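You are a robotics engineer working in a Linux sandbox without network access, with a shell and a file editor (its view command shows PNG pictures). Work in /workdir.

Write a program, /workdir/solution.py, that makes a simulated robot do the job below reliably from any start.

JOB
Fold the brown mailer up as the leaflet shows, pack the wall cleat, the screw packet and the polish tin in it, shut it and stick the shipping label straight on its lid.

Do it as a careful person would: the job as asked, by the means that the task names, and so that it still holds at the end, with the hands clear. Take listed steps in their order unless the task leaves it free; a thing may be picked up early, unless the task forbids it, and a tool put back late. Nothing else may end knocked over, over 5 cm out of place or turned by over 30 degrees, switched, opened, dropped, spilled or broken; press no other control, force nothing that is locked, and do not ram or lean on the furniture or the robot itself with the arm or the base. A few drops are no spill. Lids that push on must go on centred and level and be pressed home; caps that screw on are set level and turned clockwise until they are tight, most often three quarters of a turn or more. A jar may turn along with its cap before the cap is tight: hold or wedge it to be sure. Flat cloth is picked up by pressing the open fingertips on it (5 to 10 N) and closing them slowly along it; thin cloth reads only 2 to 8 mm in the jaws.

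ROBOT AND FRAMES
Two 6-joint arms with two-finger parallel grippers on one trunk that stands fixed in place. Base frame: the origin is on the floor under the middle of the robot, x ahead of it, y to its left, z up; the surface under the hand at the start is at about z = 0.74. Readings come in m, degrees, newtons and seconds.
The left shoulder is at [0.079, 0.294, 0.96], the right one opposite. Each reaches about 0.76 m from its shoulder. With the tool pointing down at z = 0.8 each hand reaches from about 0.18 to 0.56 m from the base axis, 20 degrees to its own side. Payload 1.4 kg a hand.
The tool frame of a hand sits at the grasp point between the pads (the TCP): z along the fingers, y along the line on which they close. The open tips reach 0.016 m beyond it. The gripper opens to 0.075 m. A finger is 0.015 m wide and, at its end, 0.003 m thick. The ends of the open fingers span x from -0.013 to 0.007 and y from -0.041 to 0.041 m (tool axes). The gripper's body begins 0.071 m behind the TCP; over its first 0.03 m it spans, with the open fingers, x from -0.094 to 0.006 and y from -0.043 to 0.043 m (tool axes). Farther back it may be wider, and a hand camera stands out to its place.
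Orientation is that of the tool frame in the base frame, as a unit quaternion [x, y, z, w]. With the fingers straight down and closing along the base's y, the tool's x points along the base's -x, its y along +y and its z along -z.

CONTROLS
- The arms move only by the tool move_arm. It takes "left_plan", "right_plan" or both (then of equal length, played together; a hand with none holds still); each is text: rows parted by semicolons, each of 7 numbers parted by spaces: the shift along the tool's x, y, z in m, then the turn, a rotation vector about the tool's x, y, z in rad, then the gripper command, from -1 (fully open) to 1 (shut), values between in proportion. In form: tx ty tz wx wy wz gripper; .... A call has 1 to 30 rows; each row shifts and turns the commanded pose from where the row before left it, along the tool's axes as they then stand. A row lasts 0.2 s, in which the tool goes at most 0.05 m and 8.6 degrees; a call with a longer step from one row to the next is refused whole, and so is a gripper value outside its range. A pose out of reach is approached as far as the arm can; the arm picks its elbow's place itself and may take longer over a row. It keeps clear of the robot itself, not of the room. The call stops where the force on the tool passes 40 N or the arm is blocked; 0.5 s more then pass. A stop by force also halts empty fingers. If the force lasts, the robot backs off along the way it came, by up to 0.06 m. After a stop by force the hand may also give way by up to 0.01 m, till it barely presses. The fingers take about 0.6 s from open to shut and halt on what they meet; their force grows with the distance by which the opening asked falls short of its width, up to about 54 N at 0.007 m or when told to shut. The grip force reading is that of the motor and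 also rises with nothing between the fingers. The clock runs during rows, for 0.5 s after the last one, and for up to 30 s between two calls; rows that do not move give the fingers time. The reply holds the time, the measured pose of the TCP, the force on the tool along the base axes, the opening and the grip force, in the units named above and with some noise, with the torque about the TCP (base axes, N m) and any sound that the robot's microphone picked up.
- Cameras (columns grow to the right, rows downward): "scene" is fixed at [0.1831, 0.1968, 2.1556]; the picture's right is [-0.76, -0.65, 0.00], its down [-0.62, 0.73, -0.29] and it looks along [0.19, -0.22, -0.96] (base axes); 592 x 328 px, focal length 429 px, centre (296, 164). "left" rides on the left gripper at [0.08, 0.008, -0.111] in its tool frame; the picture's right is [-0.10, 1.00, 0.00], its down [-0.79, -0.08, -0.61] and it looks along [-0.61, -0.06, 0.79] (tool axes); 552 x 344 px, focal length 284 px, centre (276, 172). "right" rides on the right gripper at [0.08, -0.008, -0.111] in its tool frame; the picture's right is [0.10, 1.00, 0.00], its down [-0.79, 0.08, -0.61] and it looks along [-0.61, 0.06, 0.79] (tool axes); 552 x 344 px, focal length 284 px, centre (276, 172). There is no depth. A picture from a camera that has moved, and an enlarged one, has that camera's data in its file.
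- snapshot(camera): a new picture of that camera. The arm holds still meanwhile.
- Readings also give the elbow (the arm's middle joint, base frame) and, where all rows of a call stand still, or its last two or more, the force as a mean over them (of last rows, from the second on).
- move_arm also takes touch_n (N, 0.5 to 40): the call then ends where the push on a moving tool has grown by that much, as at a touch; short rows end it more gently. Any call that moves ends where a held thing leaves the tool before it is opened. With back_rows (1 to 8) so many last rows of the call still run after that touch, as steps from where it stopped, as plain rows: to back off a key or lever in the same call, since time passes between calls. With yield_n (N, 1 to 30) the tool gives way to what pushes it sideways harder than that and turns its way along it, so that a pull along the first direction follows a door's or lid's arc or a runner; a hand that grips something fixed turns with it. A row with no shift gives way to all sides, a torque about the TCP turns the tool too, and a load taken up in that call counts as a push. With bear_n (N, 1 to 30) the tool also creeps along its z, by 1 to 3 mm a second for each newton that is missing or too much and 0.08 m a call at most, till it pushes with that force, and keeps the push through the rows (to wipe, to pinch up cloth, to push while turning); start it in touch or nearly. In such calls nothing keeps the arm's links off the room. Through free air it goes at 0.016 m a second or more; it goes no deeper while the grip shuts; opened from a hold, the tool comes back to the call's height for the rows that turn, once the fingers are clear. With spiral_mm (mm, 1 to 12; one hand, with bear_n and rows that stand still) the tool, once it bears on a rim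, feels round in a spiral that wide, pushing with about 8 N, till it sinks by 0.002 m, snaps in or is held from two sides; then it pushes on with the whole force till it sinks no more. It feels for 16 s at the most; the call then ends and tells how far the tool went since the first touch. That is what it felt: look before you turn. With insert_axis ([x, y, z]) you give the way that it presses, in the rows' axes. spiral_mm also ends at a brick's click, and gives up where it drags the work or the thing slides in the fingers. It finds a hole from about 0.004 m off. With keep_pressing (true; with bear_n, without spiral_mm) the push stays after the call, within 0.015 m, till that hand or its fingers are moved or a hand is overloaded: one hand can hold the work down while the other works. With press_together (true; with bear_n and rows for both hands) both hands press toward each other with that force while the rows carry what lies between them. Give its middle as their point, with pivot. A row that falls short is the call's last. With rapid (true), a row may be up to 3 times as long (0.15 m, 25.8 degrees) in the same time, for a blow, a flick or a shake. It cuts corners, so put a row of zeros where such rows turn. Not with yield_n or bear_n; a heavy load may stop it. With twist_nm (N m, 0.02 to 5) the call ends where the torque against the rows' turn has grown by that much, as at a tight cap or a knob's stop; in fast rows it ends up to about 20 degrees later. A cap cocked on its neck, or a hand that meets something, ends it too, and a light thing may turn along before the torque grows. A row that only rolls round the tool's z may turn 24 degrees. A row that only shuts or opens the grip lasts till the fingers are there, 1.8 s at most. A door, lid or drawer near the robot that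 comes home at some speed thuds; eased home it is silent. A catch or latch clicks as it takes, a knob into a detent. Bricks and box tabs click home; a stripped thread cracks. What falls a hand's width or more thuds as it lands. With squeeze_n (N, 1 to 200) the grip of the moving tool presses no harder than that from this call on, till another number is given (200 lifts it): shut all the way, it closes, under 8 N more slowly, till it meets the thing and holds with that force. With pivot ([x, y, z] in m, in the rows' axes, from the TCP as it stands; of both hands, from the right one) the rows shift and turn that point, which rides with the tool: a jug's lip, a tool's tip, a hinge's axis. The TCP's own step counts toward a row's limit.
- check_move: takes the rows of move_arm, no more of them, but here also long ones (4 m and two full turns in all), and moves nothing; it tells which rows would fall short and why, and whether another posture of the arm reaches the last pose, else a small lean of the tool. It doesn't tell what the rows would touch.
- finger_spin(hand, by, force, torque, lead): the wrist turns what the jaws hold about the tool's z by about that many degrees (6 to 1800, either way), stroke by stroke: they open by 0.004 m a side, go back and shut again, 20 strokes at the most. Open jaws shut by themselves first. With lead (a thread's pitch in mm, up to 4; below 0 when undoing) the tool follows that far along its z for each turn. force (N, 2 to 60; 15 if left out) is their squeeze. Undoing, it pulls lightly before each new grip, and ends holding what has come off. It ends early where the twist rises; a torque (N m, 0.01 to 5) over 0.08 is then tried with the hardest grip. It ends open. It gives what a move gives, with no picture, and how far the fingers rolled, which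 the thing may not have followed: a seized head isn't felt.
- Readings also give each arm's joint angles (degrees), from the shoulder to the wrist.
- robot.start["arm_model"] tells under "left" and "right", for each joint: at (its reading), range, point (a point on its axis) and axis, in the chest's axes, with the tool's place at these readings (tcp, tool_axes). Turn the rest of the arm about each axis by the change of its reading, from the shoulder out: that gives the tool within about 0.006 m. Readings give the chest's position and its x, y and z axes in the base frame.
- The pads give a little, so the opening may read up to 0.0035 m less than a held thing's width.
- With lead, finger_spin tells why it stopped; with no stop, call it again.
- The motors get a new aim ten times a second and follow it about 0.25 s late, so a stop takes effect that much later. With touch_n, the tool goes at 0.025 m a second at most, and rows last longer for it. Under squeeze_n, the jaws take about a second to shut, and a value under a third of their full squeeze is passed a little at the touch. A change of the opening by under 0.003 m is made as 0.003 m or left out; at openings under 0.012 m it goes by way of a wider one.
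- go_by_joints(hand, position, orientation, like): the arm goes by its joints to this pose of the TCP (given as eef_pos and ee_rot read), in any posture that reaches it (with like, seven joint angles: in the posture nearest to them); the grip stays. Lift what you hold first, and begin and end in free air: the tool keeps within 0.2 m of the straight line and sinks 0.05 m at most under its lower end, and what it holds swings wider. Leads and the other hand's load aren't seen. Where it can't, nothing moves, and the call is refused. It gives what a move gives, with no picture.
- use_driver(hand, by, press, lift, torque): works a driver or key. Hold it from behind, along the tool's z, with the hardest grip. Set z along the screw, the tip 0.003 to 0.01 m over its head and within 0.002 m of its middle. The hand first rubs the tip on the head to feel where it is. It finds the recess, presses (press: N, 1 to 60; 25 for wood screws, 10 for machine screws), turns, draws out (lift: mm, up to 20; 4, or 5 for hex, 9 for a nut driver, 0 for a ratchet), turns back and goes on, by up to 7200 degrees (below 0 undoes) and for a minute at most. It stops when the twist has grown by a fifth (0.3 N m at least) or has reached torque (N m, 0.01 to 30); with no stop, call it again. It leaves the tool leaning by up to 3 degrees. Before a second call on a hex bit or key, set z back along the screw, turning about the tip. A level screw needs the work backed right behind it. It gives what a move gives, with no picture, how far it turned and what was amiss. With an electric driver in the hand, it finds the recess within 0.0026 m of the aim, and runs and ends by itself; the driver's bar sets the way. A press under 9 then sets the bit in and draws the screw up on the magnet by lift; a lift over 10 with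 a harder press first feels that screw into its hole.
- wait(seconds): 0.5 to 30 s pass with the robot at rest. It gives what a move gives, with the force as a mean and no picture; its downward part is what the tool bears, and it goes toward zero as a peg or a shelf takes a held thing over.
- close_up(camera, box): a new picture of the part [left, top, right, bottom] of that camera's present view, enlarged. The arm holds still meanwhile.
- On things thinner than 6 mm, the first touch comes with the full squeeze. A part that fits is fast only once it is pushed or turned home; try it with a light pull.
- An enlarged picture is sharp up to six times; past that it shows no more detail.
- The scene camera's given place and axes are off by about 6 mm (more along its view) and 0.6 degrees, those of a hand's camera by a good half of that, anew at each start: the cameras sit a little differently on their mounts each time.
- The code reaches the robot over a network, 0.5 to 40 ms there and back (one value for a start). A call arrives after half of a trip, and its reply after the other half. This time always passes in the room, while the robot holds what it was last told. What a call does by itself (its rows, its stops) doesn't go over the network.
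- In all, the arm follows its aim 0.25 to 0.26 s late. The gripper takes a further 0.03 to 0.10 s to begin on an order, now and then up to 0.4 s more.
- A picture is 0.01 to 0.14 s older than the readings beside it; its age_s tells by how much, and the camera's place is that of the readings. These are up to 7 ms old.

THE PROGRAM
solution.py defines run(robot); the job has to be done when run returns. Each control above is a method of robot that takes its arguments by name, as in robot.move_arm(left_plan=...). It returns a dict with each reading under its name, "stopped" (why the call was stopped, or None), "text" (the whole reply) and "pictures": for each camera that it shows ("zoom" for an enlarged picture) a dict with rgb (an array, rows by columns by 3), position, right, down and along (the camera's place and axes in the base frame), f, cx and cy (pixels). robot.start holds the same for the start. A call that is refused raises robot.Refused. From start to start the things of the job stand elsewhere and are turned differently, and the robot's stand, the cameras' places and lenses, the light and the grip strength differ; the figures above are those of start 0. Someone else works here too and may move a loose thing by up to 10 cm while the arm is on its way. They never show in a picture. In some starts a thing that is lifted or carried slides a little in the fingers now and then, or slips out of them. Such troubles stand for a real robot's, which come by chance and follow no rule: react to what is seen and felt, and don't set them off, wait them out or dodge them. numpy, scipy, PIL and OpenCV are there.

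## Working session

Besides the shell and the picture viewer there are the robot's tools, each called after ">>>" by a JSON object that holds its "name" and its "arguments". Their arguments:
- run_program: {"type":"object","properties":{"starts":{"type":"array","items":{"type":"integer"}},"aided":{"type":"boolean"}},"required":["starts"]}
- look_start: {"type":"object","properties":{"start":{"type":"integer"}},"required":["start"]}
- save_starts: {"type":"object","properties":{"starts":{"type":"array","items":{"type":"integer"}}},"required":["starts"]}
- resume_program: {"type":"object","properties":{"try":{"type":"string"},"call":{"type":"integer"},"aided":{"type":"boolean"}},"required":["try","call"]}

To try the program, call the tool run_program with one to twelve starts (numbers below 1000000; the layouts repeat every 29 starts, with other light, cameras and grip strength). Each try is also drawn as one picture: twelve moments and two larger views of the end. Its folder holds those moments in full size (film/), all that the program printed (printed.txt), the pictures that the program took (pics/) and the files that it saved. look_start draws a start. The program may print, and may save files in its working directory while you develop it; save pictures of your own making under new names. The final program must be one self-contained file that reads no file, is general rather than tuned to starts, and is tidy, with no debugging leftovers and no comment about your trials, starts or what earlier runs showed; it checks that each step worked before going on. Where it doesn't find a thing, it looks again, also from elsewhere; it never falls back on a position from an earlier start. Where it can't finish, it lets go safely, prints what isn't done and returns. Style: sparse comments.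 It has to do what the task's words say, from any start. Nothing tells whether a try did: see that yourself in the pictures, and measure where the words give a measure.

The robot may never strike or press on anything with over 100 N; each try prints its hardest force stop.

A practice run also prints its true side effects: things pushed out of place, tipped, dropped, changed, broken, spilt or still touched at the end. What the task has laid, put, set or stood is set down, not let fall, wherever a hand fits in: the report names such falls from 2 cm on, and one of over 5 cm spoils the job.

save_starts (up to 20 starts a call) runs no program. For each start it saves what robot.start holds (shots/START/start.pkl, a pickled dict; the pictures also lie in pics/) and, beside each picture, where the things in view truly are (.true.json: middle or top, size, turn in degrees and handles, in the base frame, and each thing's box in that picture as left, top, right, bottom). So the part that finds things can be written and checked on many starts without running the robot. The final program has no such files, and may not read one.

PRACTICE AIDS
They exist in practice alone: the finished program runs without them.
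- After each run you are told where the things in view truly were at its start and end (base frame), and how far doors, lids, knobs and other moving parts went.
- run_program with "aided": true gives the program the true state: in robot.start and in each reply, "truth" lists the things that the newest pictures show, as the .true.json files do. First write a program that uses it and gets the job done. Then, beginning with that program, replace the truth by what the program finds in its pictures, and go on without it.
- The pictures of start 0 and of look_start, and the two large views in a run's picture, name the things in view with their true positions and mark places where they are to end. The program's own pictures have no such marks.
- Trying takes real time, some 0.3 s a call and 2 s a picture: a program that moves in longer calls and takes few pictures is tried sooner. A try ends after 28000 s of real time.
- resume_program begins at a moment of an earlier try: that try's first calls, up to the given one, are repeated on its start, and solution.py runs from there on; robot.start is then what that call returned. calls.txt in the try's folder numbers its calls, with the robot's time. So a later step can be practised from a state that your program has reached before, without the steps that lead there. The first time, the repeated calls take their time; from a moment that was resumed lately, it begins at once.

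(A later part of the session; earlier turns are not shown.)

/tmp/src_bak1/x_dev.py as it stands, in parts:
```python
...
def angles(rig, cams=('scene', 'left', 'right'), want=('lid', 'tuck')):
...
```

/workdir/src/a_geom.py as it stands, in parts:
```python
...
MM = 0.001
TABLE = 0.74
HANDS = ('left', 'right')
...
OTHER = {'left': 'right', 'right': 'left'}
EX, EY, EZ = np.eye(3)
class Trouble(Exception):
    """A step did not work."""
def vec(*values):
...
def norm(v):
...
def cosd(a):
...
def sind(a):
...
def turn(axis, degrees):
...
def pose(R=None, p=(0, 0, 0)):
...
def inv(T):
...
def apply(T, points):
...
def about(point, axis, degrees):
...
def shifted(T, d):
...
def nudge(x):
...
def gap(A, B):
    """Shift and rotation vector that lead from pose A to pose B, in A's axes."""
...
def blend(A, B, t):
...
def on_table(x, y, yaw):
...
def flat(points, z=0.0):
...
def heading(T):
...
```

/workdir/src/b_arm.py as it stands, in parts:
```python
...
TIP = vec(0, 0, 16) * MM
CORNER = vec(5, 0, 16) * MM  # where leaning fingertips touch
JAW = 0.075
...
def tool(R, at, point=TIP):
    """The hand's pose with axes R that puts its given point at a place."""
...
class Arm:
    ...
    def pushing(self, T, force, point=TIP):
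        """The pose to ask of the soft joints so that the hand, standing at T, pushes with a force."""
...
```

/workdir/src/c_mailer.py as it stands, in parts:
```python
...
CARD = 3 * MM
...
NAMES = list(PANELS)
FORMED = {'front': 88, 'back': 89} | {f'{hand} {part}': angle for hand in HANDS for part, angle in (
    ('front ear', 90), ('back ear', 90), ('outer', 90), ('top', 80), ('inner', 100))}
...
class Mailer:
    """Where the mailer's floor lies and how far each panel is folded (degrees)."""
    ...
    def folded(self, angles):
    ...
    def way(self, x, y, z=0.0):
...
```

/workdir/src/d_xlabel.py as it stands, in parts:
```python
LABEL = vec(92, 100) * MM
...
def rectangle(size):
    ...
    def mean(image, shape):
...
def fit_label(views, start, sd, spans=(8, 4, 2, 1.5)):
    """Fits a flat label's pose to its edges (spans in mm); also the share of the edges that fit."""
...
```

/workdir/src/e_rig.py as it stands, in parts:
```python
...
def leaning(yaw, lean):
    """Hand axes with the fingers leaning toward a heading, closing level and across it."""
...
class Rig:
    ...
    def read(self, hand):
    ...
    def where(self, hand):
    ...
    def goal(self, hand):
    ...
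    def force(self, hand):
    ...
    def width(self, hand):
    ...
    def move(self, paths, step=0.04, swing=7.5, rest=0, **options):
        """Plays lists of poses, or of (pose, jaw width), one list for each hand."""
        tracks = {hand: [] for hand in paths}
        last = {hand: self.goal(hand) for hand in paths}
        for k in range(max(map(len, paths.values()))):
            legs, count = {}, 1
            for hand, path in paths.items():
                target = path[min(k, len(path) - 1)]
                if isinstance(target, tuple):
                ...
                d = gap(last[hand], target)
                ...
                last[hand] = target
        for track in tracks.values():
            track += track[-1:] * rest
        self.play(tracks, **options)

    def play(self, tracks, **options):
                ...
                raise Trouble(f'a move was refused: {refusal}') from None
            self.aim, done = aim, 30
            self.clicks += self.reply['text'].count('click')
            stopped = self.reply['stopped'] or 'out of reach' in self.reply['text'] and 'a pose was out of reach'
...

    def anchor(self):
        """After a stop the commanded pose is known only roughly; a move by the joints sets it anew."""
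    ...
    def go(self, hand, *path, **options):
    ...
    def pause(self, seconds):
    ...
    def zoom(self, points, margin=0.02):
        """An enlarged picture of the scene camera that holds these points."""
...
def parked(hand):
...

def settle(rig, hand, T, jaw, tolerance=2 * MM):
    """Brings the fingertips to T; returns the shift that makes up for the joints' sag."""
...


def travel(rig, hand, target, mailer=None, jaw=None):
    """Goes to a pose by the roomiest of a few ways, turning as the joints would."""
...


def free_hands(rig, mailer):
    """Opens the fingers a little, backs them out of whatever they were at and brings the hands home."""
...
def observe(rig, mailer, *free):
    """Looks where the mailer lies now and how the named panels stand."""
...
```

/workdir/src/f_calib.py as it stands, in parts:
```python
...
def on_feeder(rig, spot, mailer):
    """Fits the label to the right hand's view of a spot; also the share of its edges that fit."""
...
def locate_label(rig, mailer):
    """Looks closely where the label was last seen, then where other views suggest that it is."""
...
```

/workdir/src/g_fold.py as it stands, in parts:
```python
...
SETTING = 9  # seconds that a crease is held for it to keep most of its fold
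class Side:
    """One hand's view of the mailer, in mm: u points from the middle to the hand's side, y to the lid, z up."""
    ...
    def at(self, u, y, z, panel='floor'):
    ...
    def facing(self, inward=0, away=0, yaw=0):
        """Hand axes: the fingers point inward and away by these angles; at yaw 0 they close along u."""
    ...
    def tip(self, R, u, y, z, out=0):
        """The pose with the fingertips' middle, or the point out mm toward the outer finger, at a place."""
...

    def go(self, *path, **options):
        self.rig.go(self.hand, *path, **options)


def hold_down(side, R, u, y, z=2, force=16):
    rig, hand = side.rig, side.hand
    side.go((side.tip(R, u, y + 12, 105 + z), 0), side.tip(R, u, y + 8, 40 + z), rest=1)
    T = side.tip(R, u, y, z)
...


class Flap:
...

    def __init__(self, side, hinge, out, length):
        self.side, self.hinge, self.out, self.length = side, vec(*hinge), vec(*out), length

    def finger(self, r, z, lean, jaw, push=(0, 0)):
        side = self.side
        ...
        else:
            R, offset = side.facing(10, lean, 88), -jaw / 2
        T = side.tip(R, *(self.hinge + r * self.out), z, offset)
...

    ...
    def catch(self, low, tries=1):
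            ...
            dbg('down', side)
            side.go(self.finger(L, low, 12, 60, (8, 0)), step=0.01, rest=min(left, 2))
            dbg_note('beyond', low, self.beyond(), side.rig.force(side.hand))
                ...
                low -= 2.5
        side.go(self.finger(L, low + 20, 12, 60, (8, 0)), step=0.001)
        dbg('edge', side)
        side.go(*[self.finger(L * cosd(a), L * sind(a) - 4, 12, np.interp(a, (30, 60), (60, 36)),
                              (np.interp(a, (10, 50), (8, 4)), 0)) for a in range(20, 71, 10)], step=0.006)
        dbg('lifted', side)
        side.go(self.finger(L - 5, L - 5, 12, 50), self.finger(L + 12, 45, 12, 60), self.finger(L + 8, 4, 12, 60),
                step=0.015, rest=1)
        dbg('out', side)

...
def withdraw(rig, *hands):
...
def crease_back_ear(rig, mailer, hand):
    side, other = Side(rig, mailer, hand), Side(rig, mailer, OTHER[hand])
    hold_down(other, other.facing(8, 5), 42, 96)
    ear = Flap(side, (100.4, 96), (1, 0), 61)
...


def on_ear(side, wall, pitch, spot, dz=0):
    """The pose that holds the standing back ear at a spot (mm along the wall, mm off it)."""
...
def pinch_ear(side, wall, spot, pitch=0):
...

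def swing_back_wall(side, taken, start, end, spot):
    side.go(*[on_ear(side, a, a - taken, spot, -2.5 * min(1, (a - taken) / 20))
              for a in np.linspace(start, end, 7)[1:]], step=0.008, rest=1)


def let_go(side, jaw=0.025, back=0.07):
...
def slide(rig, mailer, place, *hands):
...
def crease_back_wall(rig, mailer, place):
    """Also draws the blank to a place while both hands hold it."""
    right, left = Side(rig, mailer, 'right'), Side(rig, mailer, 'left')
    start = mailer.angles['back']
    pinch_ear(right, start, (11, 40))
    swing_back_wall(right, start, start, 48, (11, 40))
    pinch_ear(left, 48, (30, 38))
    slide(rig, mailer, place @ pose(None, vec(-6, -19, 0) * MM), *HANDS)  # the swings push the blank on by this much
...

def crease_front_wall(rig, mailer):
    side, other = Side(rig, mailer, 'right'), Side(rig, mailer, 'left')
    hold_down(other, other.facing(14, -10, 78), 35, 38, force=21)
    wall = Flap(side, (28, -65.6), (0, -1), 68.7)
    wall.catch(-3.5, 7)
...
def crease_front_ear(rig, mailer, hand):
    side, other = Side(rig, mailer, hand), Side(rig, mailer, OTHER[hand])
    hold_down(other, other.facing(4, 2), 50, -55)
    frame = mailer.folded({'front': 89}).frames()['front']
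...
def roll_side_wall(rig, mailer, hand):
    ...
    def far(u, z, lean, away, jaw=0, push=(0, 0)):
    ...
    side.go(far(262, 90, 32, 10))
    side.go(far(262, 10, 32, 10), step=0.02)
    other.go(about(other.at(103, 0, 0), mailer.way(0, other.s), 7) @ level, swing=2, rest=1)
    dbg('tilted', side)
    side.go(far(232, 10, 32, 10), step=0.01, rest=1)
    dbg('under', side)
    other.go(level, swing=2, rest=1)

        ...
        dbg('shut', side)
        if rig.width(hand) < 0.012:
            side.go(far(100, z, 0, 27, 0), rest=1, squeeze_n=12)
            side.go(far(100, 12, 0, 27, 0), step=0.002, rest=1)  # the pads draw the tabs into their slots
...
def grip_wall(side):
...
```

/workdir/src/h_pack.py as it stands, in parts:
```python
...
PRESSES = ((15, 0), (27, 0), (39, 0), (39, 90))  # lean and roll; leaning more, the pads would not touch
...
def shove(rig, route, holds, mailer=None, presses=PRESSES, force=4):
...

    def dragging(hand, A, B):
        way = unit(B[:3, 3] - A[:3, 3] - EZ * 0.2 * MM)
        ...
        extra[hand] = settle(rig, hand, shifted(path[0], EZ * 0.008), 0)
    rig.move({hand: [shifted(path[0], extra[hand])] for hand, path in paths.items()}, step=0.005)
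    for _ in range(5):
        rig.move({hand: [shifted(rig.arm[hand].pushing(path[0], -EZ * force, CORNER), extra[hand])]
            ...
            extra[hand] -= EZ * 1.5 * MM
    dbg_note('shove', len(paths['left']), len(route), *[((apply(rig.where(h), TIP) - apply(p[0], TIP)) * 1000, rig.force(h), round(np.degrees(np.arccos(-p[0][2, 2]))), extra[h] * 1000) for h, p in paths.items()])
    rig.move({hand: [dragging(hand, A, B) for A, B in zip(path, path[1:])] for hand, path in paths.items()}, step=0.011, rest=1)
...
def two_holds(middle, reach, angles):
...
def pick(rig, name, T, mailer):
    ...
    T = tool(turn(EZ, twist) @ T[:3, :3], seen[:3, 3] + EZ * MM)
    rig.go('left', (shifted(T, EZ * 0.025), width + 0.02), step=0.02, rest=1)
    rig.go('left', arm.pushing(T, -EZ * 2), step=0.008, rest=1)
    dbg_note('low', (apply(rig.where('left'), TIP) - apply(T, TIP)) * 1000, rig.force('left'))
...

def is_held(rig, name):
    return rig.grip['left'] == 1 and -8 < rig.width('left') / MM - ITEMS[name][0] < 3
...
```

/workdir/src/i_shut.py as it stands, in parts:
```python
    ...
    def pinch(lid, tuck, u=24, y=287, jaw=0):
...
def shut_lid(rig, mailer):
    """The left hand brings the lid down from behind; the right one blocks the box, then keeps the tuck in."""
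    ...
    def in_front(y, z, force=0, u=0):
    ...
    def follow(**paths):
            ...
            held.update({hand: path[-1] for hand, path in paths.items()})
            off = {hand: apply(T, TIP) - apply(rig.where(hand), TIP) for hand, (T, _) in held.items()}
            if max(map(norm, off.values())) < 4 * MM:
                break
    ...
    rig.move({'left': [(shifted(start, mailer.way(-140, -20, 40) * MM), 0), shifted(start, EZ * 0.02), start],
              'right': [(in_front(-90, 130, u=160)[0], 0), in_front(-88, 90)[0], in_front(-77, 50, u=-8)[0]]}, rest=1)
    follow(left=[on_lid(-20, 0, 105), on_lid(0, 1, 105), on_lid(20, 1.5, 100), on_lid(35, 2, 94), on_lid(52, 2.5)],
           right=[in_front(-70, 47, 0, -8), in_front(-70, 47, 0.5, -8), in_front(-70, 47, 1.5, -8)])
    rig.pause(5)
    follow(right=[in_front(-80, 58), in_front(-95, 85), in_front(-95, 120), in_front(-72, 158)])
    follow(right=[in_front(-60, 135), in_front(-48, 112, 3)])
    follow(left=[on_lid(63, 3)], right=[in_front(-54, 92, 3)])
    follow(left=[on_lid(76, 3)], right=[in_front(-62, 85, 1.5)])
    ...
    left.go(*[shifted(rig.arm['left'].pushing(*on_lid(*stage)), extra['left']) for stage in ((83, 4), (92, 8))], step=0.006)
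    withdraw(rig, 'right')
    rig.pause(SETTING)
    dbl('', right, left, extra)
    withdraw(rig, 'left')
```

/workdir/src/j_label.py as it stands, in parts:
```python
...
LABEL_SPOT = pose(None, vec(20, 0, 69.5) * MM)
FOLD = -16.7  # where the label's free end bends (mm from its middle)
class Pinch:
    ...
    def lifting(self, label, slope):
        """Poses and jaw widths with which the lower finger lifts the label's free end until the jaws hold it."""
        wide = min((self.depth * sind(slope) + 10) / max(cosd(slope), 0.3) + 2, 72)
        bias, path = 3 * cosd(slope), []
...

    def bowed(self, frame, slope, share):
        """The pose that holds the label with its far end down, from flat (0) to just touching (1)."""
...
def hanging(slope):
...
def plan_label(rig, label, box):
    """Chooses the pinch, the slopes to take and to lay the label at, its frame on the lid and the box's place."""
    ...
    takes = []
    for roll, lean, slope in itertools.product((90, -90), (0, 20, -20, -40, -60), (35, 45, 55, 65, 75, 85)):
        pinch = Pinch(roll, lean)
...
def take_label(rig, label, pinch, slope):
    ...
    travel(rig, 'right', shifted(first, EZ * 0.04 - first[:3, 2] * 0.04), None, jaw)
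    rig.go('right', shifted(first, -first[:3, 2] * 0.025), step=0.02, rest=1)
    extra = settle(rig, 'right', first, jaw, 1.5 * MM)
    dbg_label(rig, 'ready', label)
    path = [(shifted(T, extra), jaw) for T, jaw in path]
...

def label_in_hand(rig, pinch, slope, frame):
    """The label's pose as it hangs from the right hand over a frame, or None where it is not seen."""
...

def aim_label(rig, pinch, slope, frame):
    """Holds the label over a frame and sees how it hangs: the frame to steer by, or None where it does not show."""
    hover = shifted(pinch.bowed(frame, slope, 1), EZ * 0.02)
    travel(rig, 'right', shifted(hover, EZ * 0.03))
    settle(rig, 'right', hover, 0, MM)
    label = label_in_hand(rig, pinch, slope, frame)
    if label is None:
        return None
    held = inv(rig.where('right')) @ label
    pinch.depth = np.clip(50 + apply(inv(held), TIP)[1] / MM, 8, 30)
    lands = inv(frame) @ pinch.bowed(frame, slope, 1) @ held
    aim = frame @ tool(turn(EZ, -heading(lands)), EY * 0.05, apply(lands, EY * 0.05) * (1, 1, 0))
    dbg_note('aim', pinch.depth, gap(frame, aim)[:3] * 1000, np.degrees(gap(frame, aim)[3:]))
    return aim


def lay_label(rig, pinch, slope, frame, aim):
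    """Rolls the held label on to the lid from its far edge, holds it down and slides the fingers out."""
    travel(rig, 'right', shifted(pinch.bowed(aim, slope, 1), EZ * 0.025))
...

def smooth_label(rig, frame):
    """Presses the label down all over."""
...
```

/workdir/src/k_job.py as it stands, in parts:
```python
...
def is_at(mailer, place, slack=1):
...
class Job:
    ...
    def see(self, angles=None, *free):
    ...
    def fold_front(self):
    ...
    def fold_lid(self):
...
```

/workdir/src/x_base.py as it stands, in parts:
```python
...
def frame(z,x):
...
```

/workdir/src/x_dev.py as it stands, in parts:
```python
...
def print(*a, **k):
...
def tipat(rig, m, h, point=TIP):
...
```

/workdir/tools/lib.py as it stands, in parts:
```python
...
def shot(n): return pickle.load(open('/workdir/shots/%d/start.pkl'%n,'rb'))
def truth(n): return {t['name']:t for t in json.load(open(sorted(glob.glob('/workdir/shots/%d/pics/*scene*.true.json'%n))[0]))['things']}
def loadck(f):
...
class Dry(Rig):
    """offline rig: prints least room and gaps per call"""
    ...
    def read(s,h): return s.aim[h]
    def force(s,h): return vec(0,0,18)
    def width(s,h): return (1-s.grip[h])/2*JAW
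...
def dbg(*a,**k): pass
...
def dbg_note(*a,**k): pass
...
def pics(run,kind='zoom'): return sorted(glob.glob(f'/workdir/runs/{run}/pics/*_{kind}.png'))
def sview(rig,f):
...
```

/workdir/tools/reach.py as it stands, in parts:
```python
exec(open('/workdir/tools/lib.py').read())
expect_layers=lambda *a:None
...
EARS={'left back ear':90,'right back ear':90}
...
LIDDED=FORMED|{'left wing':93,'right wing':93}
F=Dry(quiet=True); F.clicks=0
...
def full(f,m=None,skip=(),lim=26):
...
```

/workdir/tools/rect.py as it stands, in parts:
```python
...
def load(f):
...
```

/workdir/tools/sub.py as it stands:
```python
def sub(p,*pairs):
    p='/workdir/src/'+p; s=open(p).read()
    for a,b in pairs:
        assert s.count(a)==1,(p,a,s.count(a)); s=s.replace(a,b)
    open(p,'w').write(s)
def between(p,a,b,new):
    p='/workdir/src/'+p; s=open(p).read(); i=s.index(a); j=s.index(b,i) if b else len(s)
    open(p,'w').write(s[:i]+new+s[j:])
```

```bash
cd /workdir && cp -r src src_083 && python3 - <<'E'
exec(open('tools/sub.py').read())
between('e_rig.py',"            self.aim, done = aim, 30\n","            for track in tracks.values():\n                del",'''            self.aim, done, stopped, text = aim, 30, self.reply['stopped'], self.reply['text']
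            self.clicks += text.count('click')
            if stopped or 'out of reach' in text:
                self.aim |= {hand: self.read(hand) for hand in tracks}
                self.halted |= set(tracks)
                slipped = re.search(r'row (\\d+).*left the tool', stopped or '')
                short = re.search(r'out of reach.*?row (\\d+).*short by ([\\d.]+) m and ([\\d.]+)', text)
                if slipped and not self.laden:
                    done = int(slipped[1])
                elif short and not stopped and float(short[2]) < 0.013 and float(short[3]) < 8:
                    done = int(short[1])
                else:
                    raise Trouble(stopped or 'a pose was out of reach')
''')
between('e_rig.py',"def settle(","def travel(",'''def settle(rig, hand, T, jaw, tolerance=2 * MM, extra=(0, 0, 0)):
    """Brings the fingertips to T; returns the shift that makes up for the joints' sag."""
    extra = vec(*extra)
    for _ in range(3):
        rig.go(hand, (shifted(T, extra), jaw), step=0.015, rest=1)
        short = apply(T, TIP) - apply(rig.where(hand), TIP)
        if norm(short) < tolerance:
            break
        extra += 0.8 * short
    return extra


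def bear_down(rig, poses, extra, force):
    """Sets hands down at poses on a surface and lowers their shifts until each one bears on it."""
    rig.move({hand: [shifted(T, extra[hand])] for hand, T in poses.items()}, step=0.006)
    for _ in range(5):
        rig.move({hand: [shifted(rig.arm[hand].pushing(T, -EZ * force, CORNER), extra[hand])] for hand, T in poses.items()},
                 step=0.005, rest=2)
        light = [hand for hand in poses if rig.force(hand)[2] < force + 1.5]
        if not light:
            break
        for hand in light:
            extra[hand] = extra[hand] - EZ * 1.5 * MM


''')
between('h_pack.py',"    rig.move({hand: [shifted(path[0], extra[hand])] for hand, path in paths.items()}, step=0.005)\n","    dbg_note('shove'",
"    bear_down(rig, {hand: path[0] for hand, path in paths.items()}, extra, force)\n")
between('h_pack.py',"    rig.go('left', (shifted(T, EZ * 0.025), width + 0.02), step=0.02, rest=1)\n","def is_held",'''    extra = settle(rig, 'left', shifted(T, EZ * 0.022), width + 0.02, 3 * MM)
    for roll in (0, 4, -4):  # a finger that is off the table slides up the cleat's bevel
        bear_down(rig, {'left': about(apply(T, TIP), T[:3, 0], roll) @ T}, {'left': extra}, 3.5)
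        dbg_note('low', (apply(rig.where('left'), TIP) - apply(T, TIP)) * 1000, rig.force('left'))
        if apply(rig.where('left'), TIP)[2] > TABLE + 0.008:
            raise Trouble(f'the fingers do not get down round the {name}')
        rig.go('left', (rig.goal('left'), 0), rest=6, squeeze_n=30)
        dbg_note('held', rig.width('left') * 1000)
        if not is_held(rig, name):
            break
        if rig.width('left') > width - 3 * MM:
            rig.laden = True
            return T
        rig.go('left', (rig.goal('left'), width + 0.02), rest=3)
    raise Trouble(f'the {name} is not firmly in the fingers')


''')
sub('h_pack.py',("""    def dragging(hand, A, B):""","""    def dragging(hand, A, B):"""))
sub('g_fold.py',
("""    def go(self, *path, **options):
        self.rig.go(self.hand, *path, **options)
""","""    def go(self, *path, **options):
        self.rig.go(self.hand, *path, **options)

    def outward(self):
        \"\"\"The fingertips' u.\"\"\"
        return self.s * apply(inv(self.mailer.place) @ self.rig.where(self.hand), TIP)[0] / MM
"""),
("side.go((side.tip(R, u, y + 12, 105 + z), 0), side.tip(R, u, y + 8, 40 + z), rest=1)","side.go((side.tip(R, u + 8, y + 6, 93 + z), 0), side.tip(R, u, y + 6, 40 + z), rest=1)"),
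("""        self.side, self.hinge, self.out, self.length = side, vec(*hinge), vec(*out), length
""","""        self.side, self.hinge, self.out, self.length = side, vec(*hinge), vec(*out), length
        self.yaw = 97  # the tip's lower corner leads
"""),
("side.facing(10, lean, 88), -jaw / 2","side.facing(10, lean, self.yaw), -jaw / 2"),
("self.finger(L, low, 12, 60, (8, 0)), step=0.01","self.finger(L, low, 12, 60, (self.push, 0)), step=0.01"),
("self.finger(L, low + 20, 12, 60, (8, 0))","self.finger(L, low + 20, 12, 60, (self.push, 0))"),
("(np.interp(a, (10, 50), (8, 4)), 0)","(np.interp(a, (10, 50), (self.push, 4)), 0)"),
("def __init__(self, side, hinge, out, length):","def __init__(self, side, hinge, out, length, push=8):"),
("self.side, self.hinge, self.out, self.length = side, vec(*hinge), vec(*out), length","self.side, self.hinge, self.out, self.length, self.push = side, vec(*hinge), vec(*out), length, push"),
("""        dbg('lifted', side)
""","""        dbg('lifted', side)
        self.yaw = 88
"""),
("other.facing(8, 5), 42, 96","other.facing(20, 10), 42, 96"),
("""def swing_back_wall(side, taken, start, end, spot):
    side.go(*[on_ear(side, a, a - taken, spot,""","""def swing_back_wall(side, taken, start, end, spot, pitch=0):
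    side.go(*[on_ear(side, a, pitch + a - taken, spot,"""),
("""    start = mailer.angles['back']
    pinch_ear(right, start, (11, 40))
    swing_back_wall(right, start, start, 48, (11, 40))
""","""    start, pitch = mailer.angles['back'], np.interp(mailer.place[0, 3], (0.28, 0.33), (-16, 0))
    pinch_ear(right, start, (11, 40), pitch)
    swing_back_wall(right, start, start, 48, (11, 40), pitch)
"""),
("def crease_front_wall(rig, mailer):","def crease_front_wall(rig, mailer, push):"),
("other.facing(14, -10, 78), 35, 38, force=21","other.facing(23, -6, 78), 35, 38, force=21"),
("(0, -1), 68.7)","(0, -1), 68.7, push)"),
("other.facing(4, 2), 50, -55","other.facing(12, 2), 46, -55"),
("""    side.go(far(262, 10, 32, 10), step=0.02)
    other.go(about(other.at(103, 0, 0), mailer.way(0, other.s), 7) @ level, swing=2, rest=1)
    dbg('tilted', side)
    side.go(far(232, 10, 32, 10), step=0.01, rest=1)
    dbg('under', side)
""","""    for tilt in (9, 12, 15):  # the other hand tips the blank, so that the finger gets under its edge
        side.go(far(264, 10, 32, 10), step=0.02)
        other.go(about(other.at(103, 0, 0), mailer.way(0, other.s), tilt) @ level, swing=2, rest=1)
        dbg('tilted', side)
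        side.go(far(231, 10, 32, 10), step=0.01, rest=1)
        dbg('under', side)
        if side.outward() < 236.5:
            break
"""),
("""        if rig.width(hand) < 0.012:
""","""        if rig.width(hand) < 0.006:
            raise Trouble(f'the {hand} wall has not rolled over')
        if rig.width(hand) < 0.012:
"""))
sub('i_shut.py',
("""            off = {hand: apply(T, TIP) - apply(rig.where(hand), TIP) for hand, (T, _) in held.items()}
""","""            if rig.force('left')[2] > 14:
                raise Trouble('the lid is blocked')
            off = {hand: apply(T, TIP) - apply(rig.where(hand), TIP) for hand, (T, _) in held.items()}
"""),
("""in_front(-88, 90)[0], in_front(-77, 50, u=-8)[0]]}, rest=1)
""","""in_front(-90, 90)[0], in_front(-88, 50, u=-8)[0]]}, rest=1)
    extra['right'] = settle(rig, 'right', in_front(-81, 47, u=-8)[0], 0, 3 * MM)
"""),
("right=[in_front(-70, 47, 0, -8), in_front(-70, 47, 0.5, -8), in_front(-70, 47, 1.5, -8)])","right=[in_front(-73, 47, u=-8)])"),
("in_front(-48, 112, 3)","in_front(-48, 107, 3)"),
("in_front(-54, 92, 3)","in_front(-52, 87, 3)"),
("""    withdraw(rig, 'right')
    rig.pause(SETTING)
""","""    if apply(rig.where('left'), TIP)[2] > TABLE + 0.078:
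        raise Trouble('the lid does not go all the way down')
    withdraw(rig, 'right')
    rig.pause(SETTING)
"""))
between('j_label.py',"        wide = min((self.depth","    def bowed",'''        wide = min((self.depth * sind(slope) + 10) / cosd(slope) + 2, 74)
        shallow = min(self.depth, (wide * cosd(slope) - 10) / sind(slope))  # keeps the upper finger off the feeder

        def jaws(share, jaw, off, back=0):
            angle, depth = slope * share, np.interp(share, (0.35, 0.8), (shallow, self.depth))
            y, z = vec(FOLD - back, 0) + (50 + FOLD) * vec(-cosd(angle), sind(angle)) + depth * vec(cosd(slope), -sind(slope))
            return self.at(label, slope, y, z, off * cosd(slope) + jaw / 2), jaw * MM

        return ([jaws(0, wide, 0, 8 + shallow * cosd(slope)), jaws(0, wide, 0)]
                + [jaws(share, np.interp(share, (0.4, 1), (wide, 12)), 3) for share in np.linspace(0.125, 1, 8)]
                + [jaws(1, jaw, 2.4) for jaw in (8, 4, 0)])

''')
sub('j_label.py',("(35, 45, 55, 65, 75, 85)","(35, 45, 55, 65, 70, 75)"),
("""    rig.go('right', shifted(first, -first[:3, 2] * 0.025), step=0.02, rest=1)
    extra = settle(rig, 'right', first, jaw, 1.5 * MM)
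""","""    extra = settle(rig, 'right', shifted(first, EZ * 0.015), jaw, 3 * MM)
    extra = settle(rig, 'right', first, jaw, 1.5 * MM, extra)
"""))
between('j_label.py',"def label_in_hand","def lay_label",'''def aim_label(rig, pinch, slope, frame):
    """Holds the label over a frame and sees how it sits in the jaws: the frame to steer by, or None where it does not show."""
    nominal = pinch.bowed(frame, slope, 1)
    travel(rig, 'right', shifted(nominal, EZ * 0.05))
    settle(rig, 'right', shifted(nominal, EZ * 0.02), 0, MM)
    hangs = tool(frame[:3, :3] @ turn(EX, -hanging(slope)), apply(frame, EY * 0.05), EY * 0.05)
    guess = rig.where('right') @ inv(nominal) @ hangs
    for look in (lambda: rig.zoom(apply(guess, flat(rectangle(LABEL))), 0.04), lambda: rig.look('left')):
        label, share = fit_label([look()], guess, vec(0.008, 0.012, 0.0015, 0.04, 0.02, 0.06), (14, 8, 4, 2, 1.5))
        slid = gap(guess, label)
        dbg_note('in hand', round(share, 2), slid[:3] * 1000, np.degrees(slid[3:]))
        if share > 0.55:
            pinch.depth = np.clip(pinch.depth - slid[1] / MM, 8, 30)
            return frame @ inv(nudge(slid * (1, 0, 0, 0, 0, 1)))
    return None


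''')
between('j_label.py',"def smooth_label",None,'''def press_lid(rig, mailer, points):
    """Presses on the shut lid at some points about the label's middle (mm)."""
    spots = [tool(leaning(-50, 20), apply(mailer.place @ LABEL_SPOT, vec(x, y, 0) * MM), CORNER) for x, y in points]
    travel(rig, 'left', shifted(spots[0], EZ * 0.04), None, 0)
    for T in spots:
        above = shifted(T, EZ * 0.012)
        rig.go('left', above, rig.arm['left'].pushing(T, -EZ * 7), step=0.008, rest=2)
        dbg_note('press', tipat(rig, mailer, 'left'), rig.force('left'))
        rig.go('left', above, step=0.01)
    rig.go('left', shifted(rig.goal('left'), EZ * 0.04))
    travel(rig, 'left', parked('left'), None, JAW)
''')
E
cat > /tmp/t.py <<'E'
exec(open('/workdir/tools/lib.py').read())
import re
for s in (1,2,3,9):
    rig,st=loadck(f'/workdir/runs/083_start{s}/ck_8.pkl'); m=st['mailer']
    n=int(re.search(r'CK 8 (\d+)',open(f'/workdir/runs/083_start{s}/log.txt').read())[1])
    for f in pics(f'083_start{s}'):
        j=json.load(open(f.replace('.png','.json')))
    P=pics(f'083_start{s}')
    print(s,n,[os.path.basename(p)[:3] for p in P][-12:])
E
python3 /tmp/t.py; tail -5 runs/083_start9/calls.txt; grep -n '^366\|^ *366' runs/083_start9/calls.txt
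```

```text
1 402 ['518', '520', '532', '534', '547', '549', '563', '565', '569', '604', '606', '607']
2 370 ['415', '417', '432', '434', '449', '451', '466', '468', '482', '487', '523', '524']
3 578 ['573', '588', '590', '609', '623', '625', '638', '640', '645', '680', '682', '683']
9 366 ['273', '295', '296', '316', '317', '337', '338', '346', '362', '378', '398', '413']
415 778.7 s move_arm
416 779.5 s go_by_joints
417 779.5 s snapshot
418 779.5 s snapshot
419 779.6 s snapshot
366:366 687.0 s close_up
```

```bash
cd /workdir && cat > /tmp/t.py <<'E'
exec(open('/workdir/tools/lib.py').read())
def tr(f):
    try: return {t['name']:t for t in json.load(open(f.replace('.png','.true.json')))['things']}
    except Exception: return {}
for s,names in ((9,['413']),(3,['623','638','682']),(2,['415','432','466','523']),(1,['518','532','547','563','606'])):
    rig,st=loadck(f'/workdir/runs/083_start{s}/ck_8.pkl'); m0=st['mailer']
    for nm in names:
        f=f'/workdir/runs/083_start{s}/pics/{nm}_zoom.png'
        v=sview(rig,f); rig.zoom=lambda *a,**k:v
        sc=[p for p in pics(f'083_start{s}','scene') if p<f][-1]
        rig.look=lambda c:v
        try:
            m=observe(rig,m0)
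            out=[]
            for lid in (91,40):
                dbg_seen=lambda r,m,sh,fr:out.append((lid,round(m.angles['lid']),round(sh,2),(m.place[:2,3]*1000).round(),round(heading(m.place))))
                observe(rig,m.folded({'lid':lid}),'lid')
            dbg_seen=lambda *a:None
            print(s,nm,out)
        except Exception as e: print(s,nm,repr(e))
E
python3 /tmp/t.py
```

```text
9 413 [(91, 87, np.float64(0.59), array([365.,  -2.]), -85), (40, 78, np.float64(0.63), array([365.,  -2.]), -85)]
3 623 [(91, 54, np.float64(0.4), array([378.,  -1.]), -86), (40, 38, np.float64(0.36), array([378.,  -1.]), -86)]
3 638 [(91, 85, np.float64(0.29), array([379.,  -1.]), -86), (40, 38, np.float64(0.35), array([378.,  -1.]), -86)]
3 682 [(91, 85, np.float64(0.32), array([379.,   0.]), -87), (40, 38, np.float64(0.37), array([378.,   0.]), -87)]
2 415 [(91, 87, np.float64(0.46), array([376.,  -2.]), -87), (40, 29, np.float64(0.49), array([376.,  -2.]), -87)]
2 432 [(91, 86, np.float64(0.26), array([429.,   2.]), -66), (40, 28, np.float64(0.26), array([429.,   2.]), -66)]
2 466 [(91, 88, np.float64(0.45), array([428.,   8.]), -48), (40, 48, np.float64(0.43), array([428.,   8.]), -48)]
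2 523 [(91, 87, np.float64(0.48), array([429.,   8.]), -48), (40, 48, np.float64(0.46), array([429.,   8.]), -48)]
1 518 [(91, 88, np.float64(0.44), array([421., -27.]), -61), (40, 40, np.float64(0.4), array([420., -26.]), -61)]
1 532 [(91, 88, np.float64(0.35), array([422., -10.]), -55), (40, 40, np.float64(0.33), array([422.,  -9.]), -55)]
1 547 [(91, 91, np.float64(0.39), array([436., -20.]), -50), (40, 49, np.float64(0.48), array([436., -20.]), -51)]
1 563 [(91, 91, np.float64(0.37), array([436., -20.]), -50), (40, 49, np.float64(0.48), array([436., -20.]), -50)]
1 606 [(91, 88, np.float64(0.42), array([435., -21.]), -49), (40, 39, np.float64(0.42), array([434., -20.]), -49)]
```

```bash
cd /workdir && sed -n 1,135p src/d_vision.py; sed -n '/def fold_angle/,$p' src/d_vision.py | head -30
```

```text
# ---------------------------------------------------------------- seeing

MAT = vec(77, 90, 81)  # the colour to which the table's green mat is balanced


def greenness(rgb):
    return 1 - (rgb[..., 0] + rgb[..., 2] + 4) / (2 * rgb[..., 1] + 4)


def balance(rgb):
    """Channel gains that take out a camera's colour cast, or None where it sees too little of the mat."""
    smooth = cv2.GaussianBlur(rgb.astype(np.float32), (0, 0), 2)
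    mat = smooth[(greenness(smooth) > 0.08) & (smooth[..., 1] > 0.5 * np.median(smooth[..., 1]))]
    return MAT / np.median(mat, 0) if len(mat) > 4000 else None


class View:
    """A picture with its camera's pose T (columns: right, down, along)."""

    def __init__(self, picture, gain=None):
        self.rgb = picture['rgb'].astype(np.float32) * np.float32(1 if gain is None else gain)
        self.f, self.centre = picture['f'], vec(picture['cx'], picture['cy'])
        u, _, vt = np.linalg.svd(np.c_[picture['right'], picture['down'], picture['along']])
        self.given = pose(u @ vt, picture['position'])
        self.T = self.given
        self.size = vec(*self.rgb.shape[1::-1])
        smooth = cv2.GaussianBlur(self.rgb, (0, 0), 0.7)
        self.light = smooth.mean(2)
        self.warm = (smooth[..., 0] - smooth[..., 1]) / (self.light + 10)
        self.yellow = (smooth[..., 1] - smooth[..., 2]) / (self.light + 10)
        self.green = greenness(cv2.GaussianBlur(self.rgb, (0, 0), 1.2))

    def project(self, points, T=None):
        d = apply(inv(self.T if T is None else T), points)
        return self.centre + self.f * d[..., :2] / np.maximum(d[..., 2:], 1e-3)

    def rays(self, pixels):
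        d = (np.asarray(pixels, float) - self.centre) / self.f
        return np.concatenate([d, np.ones(d.shape[:-1] + (1,))], -1) @ self.T[:3, :3].T

    def on_level(self, pixels, z):
        d = self.rays(pixels)
        return self.T[:3, 3] + d * ((z - self.T[2, 3]) / d[..., 2:])

    def sample(self, image, pixels, outside=np.nan):
        return map_coordinates(image, [pixels[..., 1] - 0.5, pixels[..., 0] - 0.5], order=1, cval=outside)


def grid(low, high, step, z):
    x, y = np.meshgrid(np.arange(low[0], high[0], step), np.arange(low[1], high[1], step))
    return np.stack([x, y, np.full_like(x, z)], -1)


def stencil(outlines, yaw, step, half):
    shape = np.zeros((2 * half + 1,) * 2, np.uint8)
    for outline in outlines:
        corners = outline @ turn(EZ, yaw)[:2, :2].T / step + half
        cv2.fillPoly(shape, [np.round(corners * 16).astype(np.int32)], 1, shift=4)
    return shape.astype(np.float32)


def card_evidence(view, points):
    """1 where the picture shows card at these points, -1 where it shows the mat."""
    pixels = view.project(points)
    warm, yellow = view.sample(view.warm, pixels, 0), view.sample(view.yellow, pixels, 0)
    return np.float32((warm > 0.08) & (warm < 0.32) & (yellow > 0.1)) - (warm < -0.08)


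def shadows(view, mailer):
    """What each panel covers of the table for this camera, from the mailer's middle."""
    return {name: (view.on_level(view.project(corners), TABLE) - mailer.place[:3, 3])[:, :2]
            for name, corners in mailer.corners().items()}


def find_mailer(view, mailer, turns):
    """Best match of the mailer's shape, turned by one of these angles, to the card in view; and its score."""
    step, low, half = 4 * MM, vec(-0.3, -0.95), 100
    evidence = card_evidence(view, grid(low, (1.2, 0.85), step, TABLE))
    best = (None, -np.inf)
    for angle in turns:
        place = mailer.place @ pose(turn(EZ, angle))
        shape = stencil(shadows(view, Mailer(place, mailer.angles)).values(), 0, step, half)
        ring = cv2.dilate(shape, np.ones((9, 9), np.uint8)) - shape
        _, score, _, spot = cv2.minMaxLoc(cv2.matchTemplate(evidence, shape - ring, cv2.TM_CCORR))
        score /= shape.sum() + ring.sum()
        if score > best[1]:
            best = (Mailer(on_table(*(low + (vec(*spot) + half) * step), heading(place)), mailer.angles), score)
    return best


def fold_angle(view, mailer, name, angles):
    """The angle of a panel that best explains where card is seen; of equally good ones, the nearest to the expected."""
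    step, half = 2 * MM, 200
    evidence = card_evidence(view, grid((-half * step,) * 2, ((half + 0.5) * step,) * 2, step, 0) + mailer.place[:3, 3])
    evidence -= 0.4 * (evidence == 0)
    return max(angles, key=lambda angle: (stencil(shadows(view, mailer.folded({name: angle})).values(), 0, step, half)
                                          * evidence).sum() - 1.5 * abs(angle - mailer.angles[name]))


def rim_in_view(view, mailer, T):
    """The edge points that stand out against the background, and their outward normals."""
    frames = mailer.frames()
    stack = np.array([frames[name] for name in NAMES])[RIM_PANEL]
    points = np.einsum('nij,nj->ni', stack[:, :3, :3], RIM) + stack[:, :3, 3]
    out, up = np.einsum('nij,nj->ni', stack[:, :3, :3], RIM_OUT), stack[:, :3, 2]
    sight = T[:3, 3] - points
    lean = -np.sign((sight * out).sum(1) * (sight * up).sum(1))
    return points + up * (lean * CARD / 2)[:, None], out, up, frames


def edge_offsets(view, pixels, normals, span):
    """Along each normal, how far off the step from card colour to another lies, and its height."""
    s = np.arange(-span - 2, span + 2.01, 0.5)
    line = pixels[:, None] + s[:, None] * normals[:, None]
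    warm = view.sample(view.warm, line)
    lit = view.sample(view.light, line, 0) > 0.4 * np.percentile(view.light, 75)
    drop = np.nan_to_num(warm[:, :-4] - warm[:, 4:]) * (lit[:, :-4] & lit[:, 4:] & (warm[:, :-4] < 0.5))
    k, rows = np.clip(drop.argmax(1), 2, drop.shape[1] - 3), np.arange(len(pixels))
    near = np.stack([drop[rows, k + j] for j in range(-2, 3)], 1).clip(0) ** 2
    return s[2:-2][k] + 0.5 * (near @ np.arange(-2, 3)) / (near.sum(1) + 1e-9), drop[rows, k]


def fit_flat(views, mailer, spans, sd=(0.01, 0.05)):
    """Fits one camera's pose to the blank's outline: pose, its information matrix, points that fit."""
    T = start = views[0].T
    prior = np.diag(np.repeat(sd, 3) ** -2.0)
    flat = ~np.any([inside(panel[3], (RIM + 5 * MM * RIM_OUT)[:, :2]) for panel in PANELS.values()], 0)
    for span in spans:
        points, out, up, _ = rim_in_view(views[0], mailer, T)
        found = []
        for view in views:
            pixels = view.project(points, T)
            along = view.project(points + np.cross(up, out) * MM, T) - pixels
            normals = along[:, ::-1] * (1, -1) / (np.linalg.norm(along, axis=1)[:, None] + 1e-9)
def fold_angle(view, mailer, name, angles):
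    """The angle of a panel that best explains where card is seen; of equally good ones, the nearest to the expected."""
    step, half = 2 * MM, 200
    evidence = card_evidence(view, grid((-half * step,) * 2, ((half + 0.5) * step,) * 2, step, 0) + mailer.place[:3, 3])
    evidence -= 0.4 * (evidence == 0)
    return max(angles, key=lambda angle: (stencil(shadows(view, mailer.folded({name: angle})).values(), 0, step, half)
                                          * evidence).sum() - 1.5 * abs(angle - mailer.angles[name]))


def rim_in_view(view, mailer, T):
    """The edge points that stand out against the background, and their outward normals."""
    frames = mailer.frames()
    stack = np.array([frames[name] for name in NAMES])[RIM_PANEL]
    points = np.einsum('nij,nj->ni', stack[:, :3, :3], RIM) + stack[:, :3, 3]
    out, up = np.einsum('nij,nj->ni', stack[:, :3, :3], RIM_OUT), stack[:, :3, 2]
    sight = T[:3, 3] - points
    lean = -np.sign((sight * out).sum(1) * (sight * up).sum(1))
    return points + up * (lean * CARD / 2)[:, None], out, up, frames


def edge_offsets(view, pixels, normals, span):
    """Along each normal, how far off the step from card colour to another lies, and its height."""
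    s = np.arange(-span - 2, span + 2.01, 0.5)
    line = pixels[:, None] + s[:, None] * normals[:, None]
    warm = view.sample(view.warm, line)
    lit = view.sample(view.light, line, 0) > 0.4 * np.percentile(view.light, 75)
    drop = np.nan_to_num(warm[:, :-4] - warm[:, 4:]) * (lit[:, :-4] & lit[:, 4:] & (warm[:, :-4] < 0.5))
    k, rows = np.clip(drop.argmax(1), 2, drop.shape[1] - 3), np.arange(len(pixels))
    near = np.stack([drop[rows, k + j] for j in range(-2, 3)], 1).clip(0) ** 2
    return s[2:-2][k] + 0.5 * (near @ np.arange(-2, 3)) / (near.sum(1) + 1e-9), drop[rows, k]
```

```bash
cd /workdir && cat >> src/i_shut.py <<'E'


def is_shut(rig, mailer):
    """Looks across the box from its side: no card may show where an open lid would be."""
    travel(rig, 'left', tool(leaning(-70, 15), mailer.at(-285, -70, 275), rig.arm['left'].camera[:3, 3]), None, JAW)
    view = rig.look('left')
    travel(rig, 'left', parked('left'))
    shows = [np.mean(card_evidence(view, np.array([mailer.folded({'lid': lid}).at(u, y, 0, 'lid') for u in (72, 86)
                                                   for y in (230, 242, 254)])) > 0) for lid in (0, 20, 40, 55, 70)]
    dbg_note('lid shows', *shows)
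    return max(shows) < 0.6
E
python3 - <<'E'
exec(open('tools/sub.py').read())
between('k_job.py',"    def see(self","    def look_round",'''    def see(self, angles=None, *free):
        self.mailer = observe(self.rig, self.mailer.folded(angles or {}), *free)

    def attempt(self, move, *args):
        """Makes a move; if it goes wrong the hands come home, so that what has come of it can be seen."""
        try:
            move(self.rig, *args)
            return True
        except Trouble as trouble:
            print(f'Looking again, as {trouble}')
            free_hands(self.rig, self.mailer)
            return False
        finally:
            self.rig.anchor()

    def stays(self, name, angle, move, *args):
        """Folds a panel and looks whether it stays near an angle."""
        felt = self.attempt(move, self.mailer, *args)
        self.see({name: angle} if felt else {}, name)
        return abs(self.mailer.angles[name] - angle) < 0.45 * angle

    def crease(self, name, *args):
        if not any(self.stays(name, *args) for _ in range(3)):
            raise Trouble(f'the {name} does not stay folded')

    def pinch_flat(self, name, move, hand, carrier):
        """Folds a panel that is hard to see edge on; the jaws' width tells whether it lay flat on its carrier."""
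        for _ in range(4):
            felt = self.attempt(move, self.mailer, hand)
            self.see({name: 92} if felt else {}, *carrier)
            if felt:
                return
        raise Trouble(f'the {name} does not get folded')

    def bring(self, place, slack, *how):
        """Shoves the mailer until it lies near a place."""
        for _ in range(4):
            if is_at(self.mailer, place, slack):
                return
            count = 3 + int(norm(gap(self.mailer.place, place) * (1, 1, 0, 0, 0, 0.1)) / 0.015)
            self.attempt(shove, [blend(self.mailer.place, place, t) for t in np.linspace(0, 1, count)], *how)
            self.see()

    def place_box(self, place):
        for _ in range(3):
            if not is_at(self.mailer, place, 2):
                self.attempt(move_box, self.mailer, place)
                self.see({}, 'lid')

''')
between('k_job.py',"    def fold_front","    def pack",'''    def fold_front(self):
        holds = two_holds(EZ * CARD, 0.14, (180,)) + two_holds(vec(0, -0.02, CARD), 0.075, (180,))
        for shift, slack, push in ((0, 1.3, 9), (0, 1, 13), (-0.012, 0.6, 11), (-0.02, 0.6, 13), (0.008, 0.6, 15)):
            self.bring(shifted(self.stations.folding, EX * shift), slack, holds, self.mailer)
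            if self.stays('front', 85, crease_front_wall, push):
                break
        else:
            raise Trouble('the front wall does not stay folded')
        self.mailer.angles['front'] = 85
        for hand in HANDS:
            self.pinch_flat(f'{hand} front ear', crease_front_ear, hand, ())

    def roll_walls(self, rig):
        """Rolls the side walls that still lie flat; one hand steadies the box while the other works."""
        def side(hand):
            return Side(rig, self.mailer, hand)

        def roll(hand):
            roll_side_wall(rig, self.mailer, hand)
            self.mailer.angles |= {name: angle for name, angle in FORMED.items() if name.startswith(hand)}
            let_go(side(OTHER[hand]))
            withdraw(rig, OTHER[hand])

        if self.mailer.angles['left inner']:
            grip_wall(side('left'))
        else:
            back = self.mailer.angles['back']
            pinch_ear(side('right'), back, (30, 38))
            swing_back_wall(side('right'), back, back, 88, (30, 38))
            self.see({'back': 88}, 'back')
            roll('left')
        slide(rig, self.mailer, self.stations.last_wall, 'left')
        self.see({'back': 89, 'front': 88})
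        roll('right')
        slide(rig, self.mailer, self.stations.packing, 'right')
        let_go(side('right'), 0.04, 0.085)
        rig.go('right', parked('right'))

    def fold_sides(self):
        for _ in range(4):
            self.attempt(self.roll_walls)
            if self.mailer.angles['right inner']:
                self.see(FORMED, 'lid')
                return self.place_box(self.stations.packing)
            if self.mailer.angles['left inner']:
                self.see()
            else:
                self.see({'back': 50}, 'back')
        raise Trouble('the side walls do not get rolled in')

''')
between('k_job.py',"    def fold_lid","STEPS",'''    def fold_lid(self):
        self.place_box(self.stations.shutting)
        for hand in HANDS:
            self.pinch_flat(f'{hand} wing', crease_wing, hand, ['lid'])
        for _ in range(3):
            if self.attempt(crease_tuck, self.mailer):
                return self.see({'lid': -12, 'tuck': 84}, 'lid')
            self.see({}, 'lid')
        raise Trouble('the tuck does not get folded')

    def shut(self):
        is_shut(self.rig, self.mailer)
        for _ in range(4):
            place, felt = self.mailer.place, self.attempt(shut_lid, self.mailer)
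            self.see({'lid': 91 if felt else 35, 'back': 91, 'tuck': 90})
            if felt and is_at(self.mailer, place, 1.5) and is_shut(self.rig, self.mailer):
                return
        raise Trouble('the lid does not stay shut')

    def label(self):
        rig = self.rig
        for _ in range(6):
            label = locate_label(rig, self.mailer)
            pinch, take, lay, spot, place = plan_label(rig, label, self.mailer.place)
            dbg_note('plan', pinch.roll, pinch.lean, take, lay, heading(spot), place[:2, 3] * 1000, heading(place))
            if not is_at(self.mailer, place, 1.5):
                self.bring(place, 1, two_holds(EZ * LABEL_SPOT[2, 3], 0.075, (180,)), None, PRESSES[2:3])
                self.attempt(press_lid, self.mailer, [(-20, -36)])
                self.see()
            elif self.attempt(take_label, label, pinch, take):
                self.see()
                frame = self.mailer.place @ spot
                aim = aim_label(rig, pinch, lay, frame)
                if aim is not None or on_feeder(rig, label[:3, 3], self.mailer)[1] < 0.7:
                    break
                rig.go('right', (rig.goal('right'), JAW), rest=2)
        else:
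            raise Trouble('the label does not come off its feeder')
        self.attempt(lay_label, pinch, lay, frame, frame if aim is None else aim)
        spots = [(x * way, y) for y, way in ((33, 1), (0, -1), (-36, 1)) for x in (-30, 0, 30)]
        if not any(self.attempt(press_lid, self.mailer, spots) for _ in range(2)):
            raise Trouble('the label does not get pressed down')
        self.see()
        frame = self.mailer.place @ spot
        stuck, share = fit_label([rig.zoom(apply(frame, flat(rectangle(LABEL))), 0.03)], frame,
                                 vec(0.012, 0.012, 0.0005, 0.002, 0.002, 0.08), (14, 8, 4, 2, 1.5))
        dbg_note('stuck', round(share, 2), gap(frame, stuck)[:3] * 1000, np.degrees(gap(frame, stuck)[3:]))
        if share < 0.5 or abs(np.degrees(gap(frame, stuck)[5])) > 5:
            raise Trouble('the label does not lie straight on the lid')


''')
E
cat > /tmp/t.py <<'E'
exec(open('/workdir/tools/reach.py').read())
Side.outward=lambda s:232
Dry.look=lambda s,c:None
for x,y in ((0.275,0),(0.3,0.02),(0.33,0),(0.352,-0.12),(0.352,0.03)):
    m=Mailer(on_table(x,y,-90))
    print(x,y,'ears',[full(lambda D:crease_back_ear(D,m,h),m,NAMES) for h in HANDS])
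    m=m.folded(EARS)
    print('   back',full(lambda D:crease_back_wall(D,Mailer(m.place,m.angles),on_table(0.378,y,-90)),m,NAMES))
for x,y in ((0.358,0),(0.378,0.03),(0.378,-0.12),(0.39,0)):
  for yaw in (-90,-85):
    m=Mailer(on_table(x,y,yaw),EARS|{'back':45})
    print(x,y,yaw,'front',full(lambda D:crease_front_wall(D,m,9),m,['floor','front','left front ear','right front ear']))
    m=m.folded({'front':85})
    print('    lfe',full(lambda D:crease_front_ear(D,m,'left'),m,['floor','front','left front ear']),'| rfe',full(lambda D:crease_front_ear(D,m,'right'),m.folded({'left front ear':92}),['floor','front','right front ear']))
for y in (0,0.03):
  m=Mailer(on_table(0.378,y,-88),LIDDED|{'lid':-12,'tuck':84})
  card_evidence=lambda v,p:np.zeros(len(p))
  F.arm['left'].camera=pose(None,(0.08,0.008,-0.111))
  print('is_shut',full(lambda D:is_shut(D,m),m))
  print('shut',full(lambda D:shut_lid(D,m),m,NAMES))
E
sed -i 's/def force(s,h): return vec(0,0,18)/def force(s,h): return vec(0,0,getattr(s,"fz",18))/' tools/lib.py; sed -i 's/^  print(.shut.,/  F.fz=5; print("shut",/' /tmp/t.py; time python3 /tmp/t.py
```

```text
0.275 0 ears ['r:table=26@3 r:floor=24@3 l:table=22@12', 'l:table=26@3 l:floor=24@3 r:table=22@12']
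   back r:body=0@4
0.3 0.02 ears ['r:table=24@3 r:floor=23@3 l:table=22@12', 'l:table=26@3 l:floor=24@3 r:table=21@12']
   back r:body=19@4
0.33 0 ears ['r:table=24@3 r:floor=22@3 l:table=20@12', 'l:table=24@3 l:floor=22@3 r:table=20@12']
   back r:body=19@10
0.352 -0.12 ears ['r:floor=25@3 l:table=14@12 l:floor=23@12', 'l:table=19@3 l:floor=17@3 r:table=21@12']
   back r:body=19@10 l:room=7@5
0.352 0.03 ears ['r:table=22@3 r:floor=20@3 l:table=20@12', 'l:table=24@3 l:floor=22@3 r:table=18@12 r:floor=26@12']
   back r:body=18@11
0.358 0 -90 front l:table=17@5 arms=15@13 l:left back ear=-0@5 r:body=6@7
    lfe r:right front ear=4@3 r:right back ear=15@12 | rfe l:left front ear=-1@3
0.358 0 -85 front l:table=17@5 arms=15@13 l:left back ear=-1@5 r:body=3@7
    lfe r:right front ear=4@3 r:right back ear=15@12 | rfe l:left front ear=-1@3
0.378 0.03 -90 front l:table=17@5 arms=15@13 l:left back ear=0@5 r:body=25@8
    lfe r:right front ear=3@3 r:right back ear=14@12 | rfe l:left front ear=-1@3
0.378 0.03 -85 front l:table=17@5 l:left back ear=-0@5 arms=16@13 r:body=23@7
    lfe r:right front ear=3@3 r:right back ear=14@12 | rfe l:left front ear=-1@3
0.378 -0.12 -90 front l:room=9@1 l:table=7@5 arms=16@13 l:left back ear=-1@5 r:body=25@8
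    lfe r:right front ear=5@3 r:right back ear=16@12 | rfe l:left front ear=-1@3
0.378 -0.12 -85 front l:table=7@5 arms=16@13 l:left back ear=-1@4 r:body=23@7
    lfe r:right front ear=5@3 r:right back ear=16@12 | rfe arms=23@10 l:left front ear=-1@3
0.39 0 -90 front l:table=14@5 arms=15@13 l:left back ear=-1@5
    lfe r:right front ear=3@3 r:right back ear=14@12 | rfe l:left front ear=-1@3
0.39 0 -85 front l:table=15@5 arms=15@13 l:left back ear=-1@5
    lfe r:right front ear=3@3 r:right back ear=14@12 | rfe l:left front ear=-1@3
is_shut 
shut r:body=12@5
is_shut 
shut r:body=12@5
real	0m48.188s
user	0m41.401s
sys	0m6.469s
```

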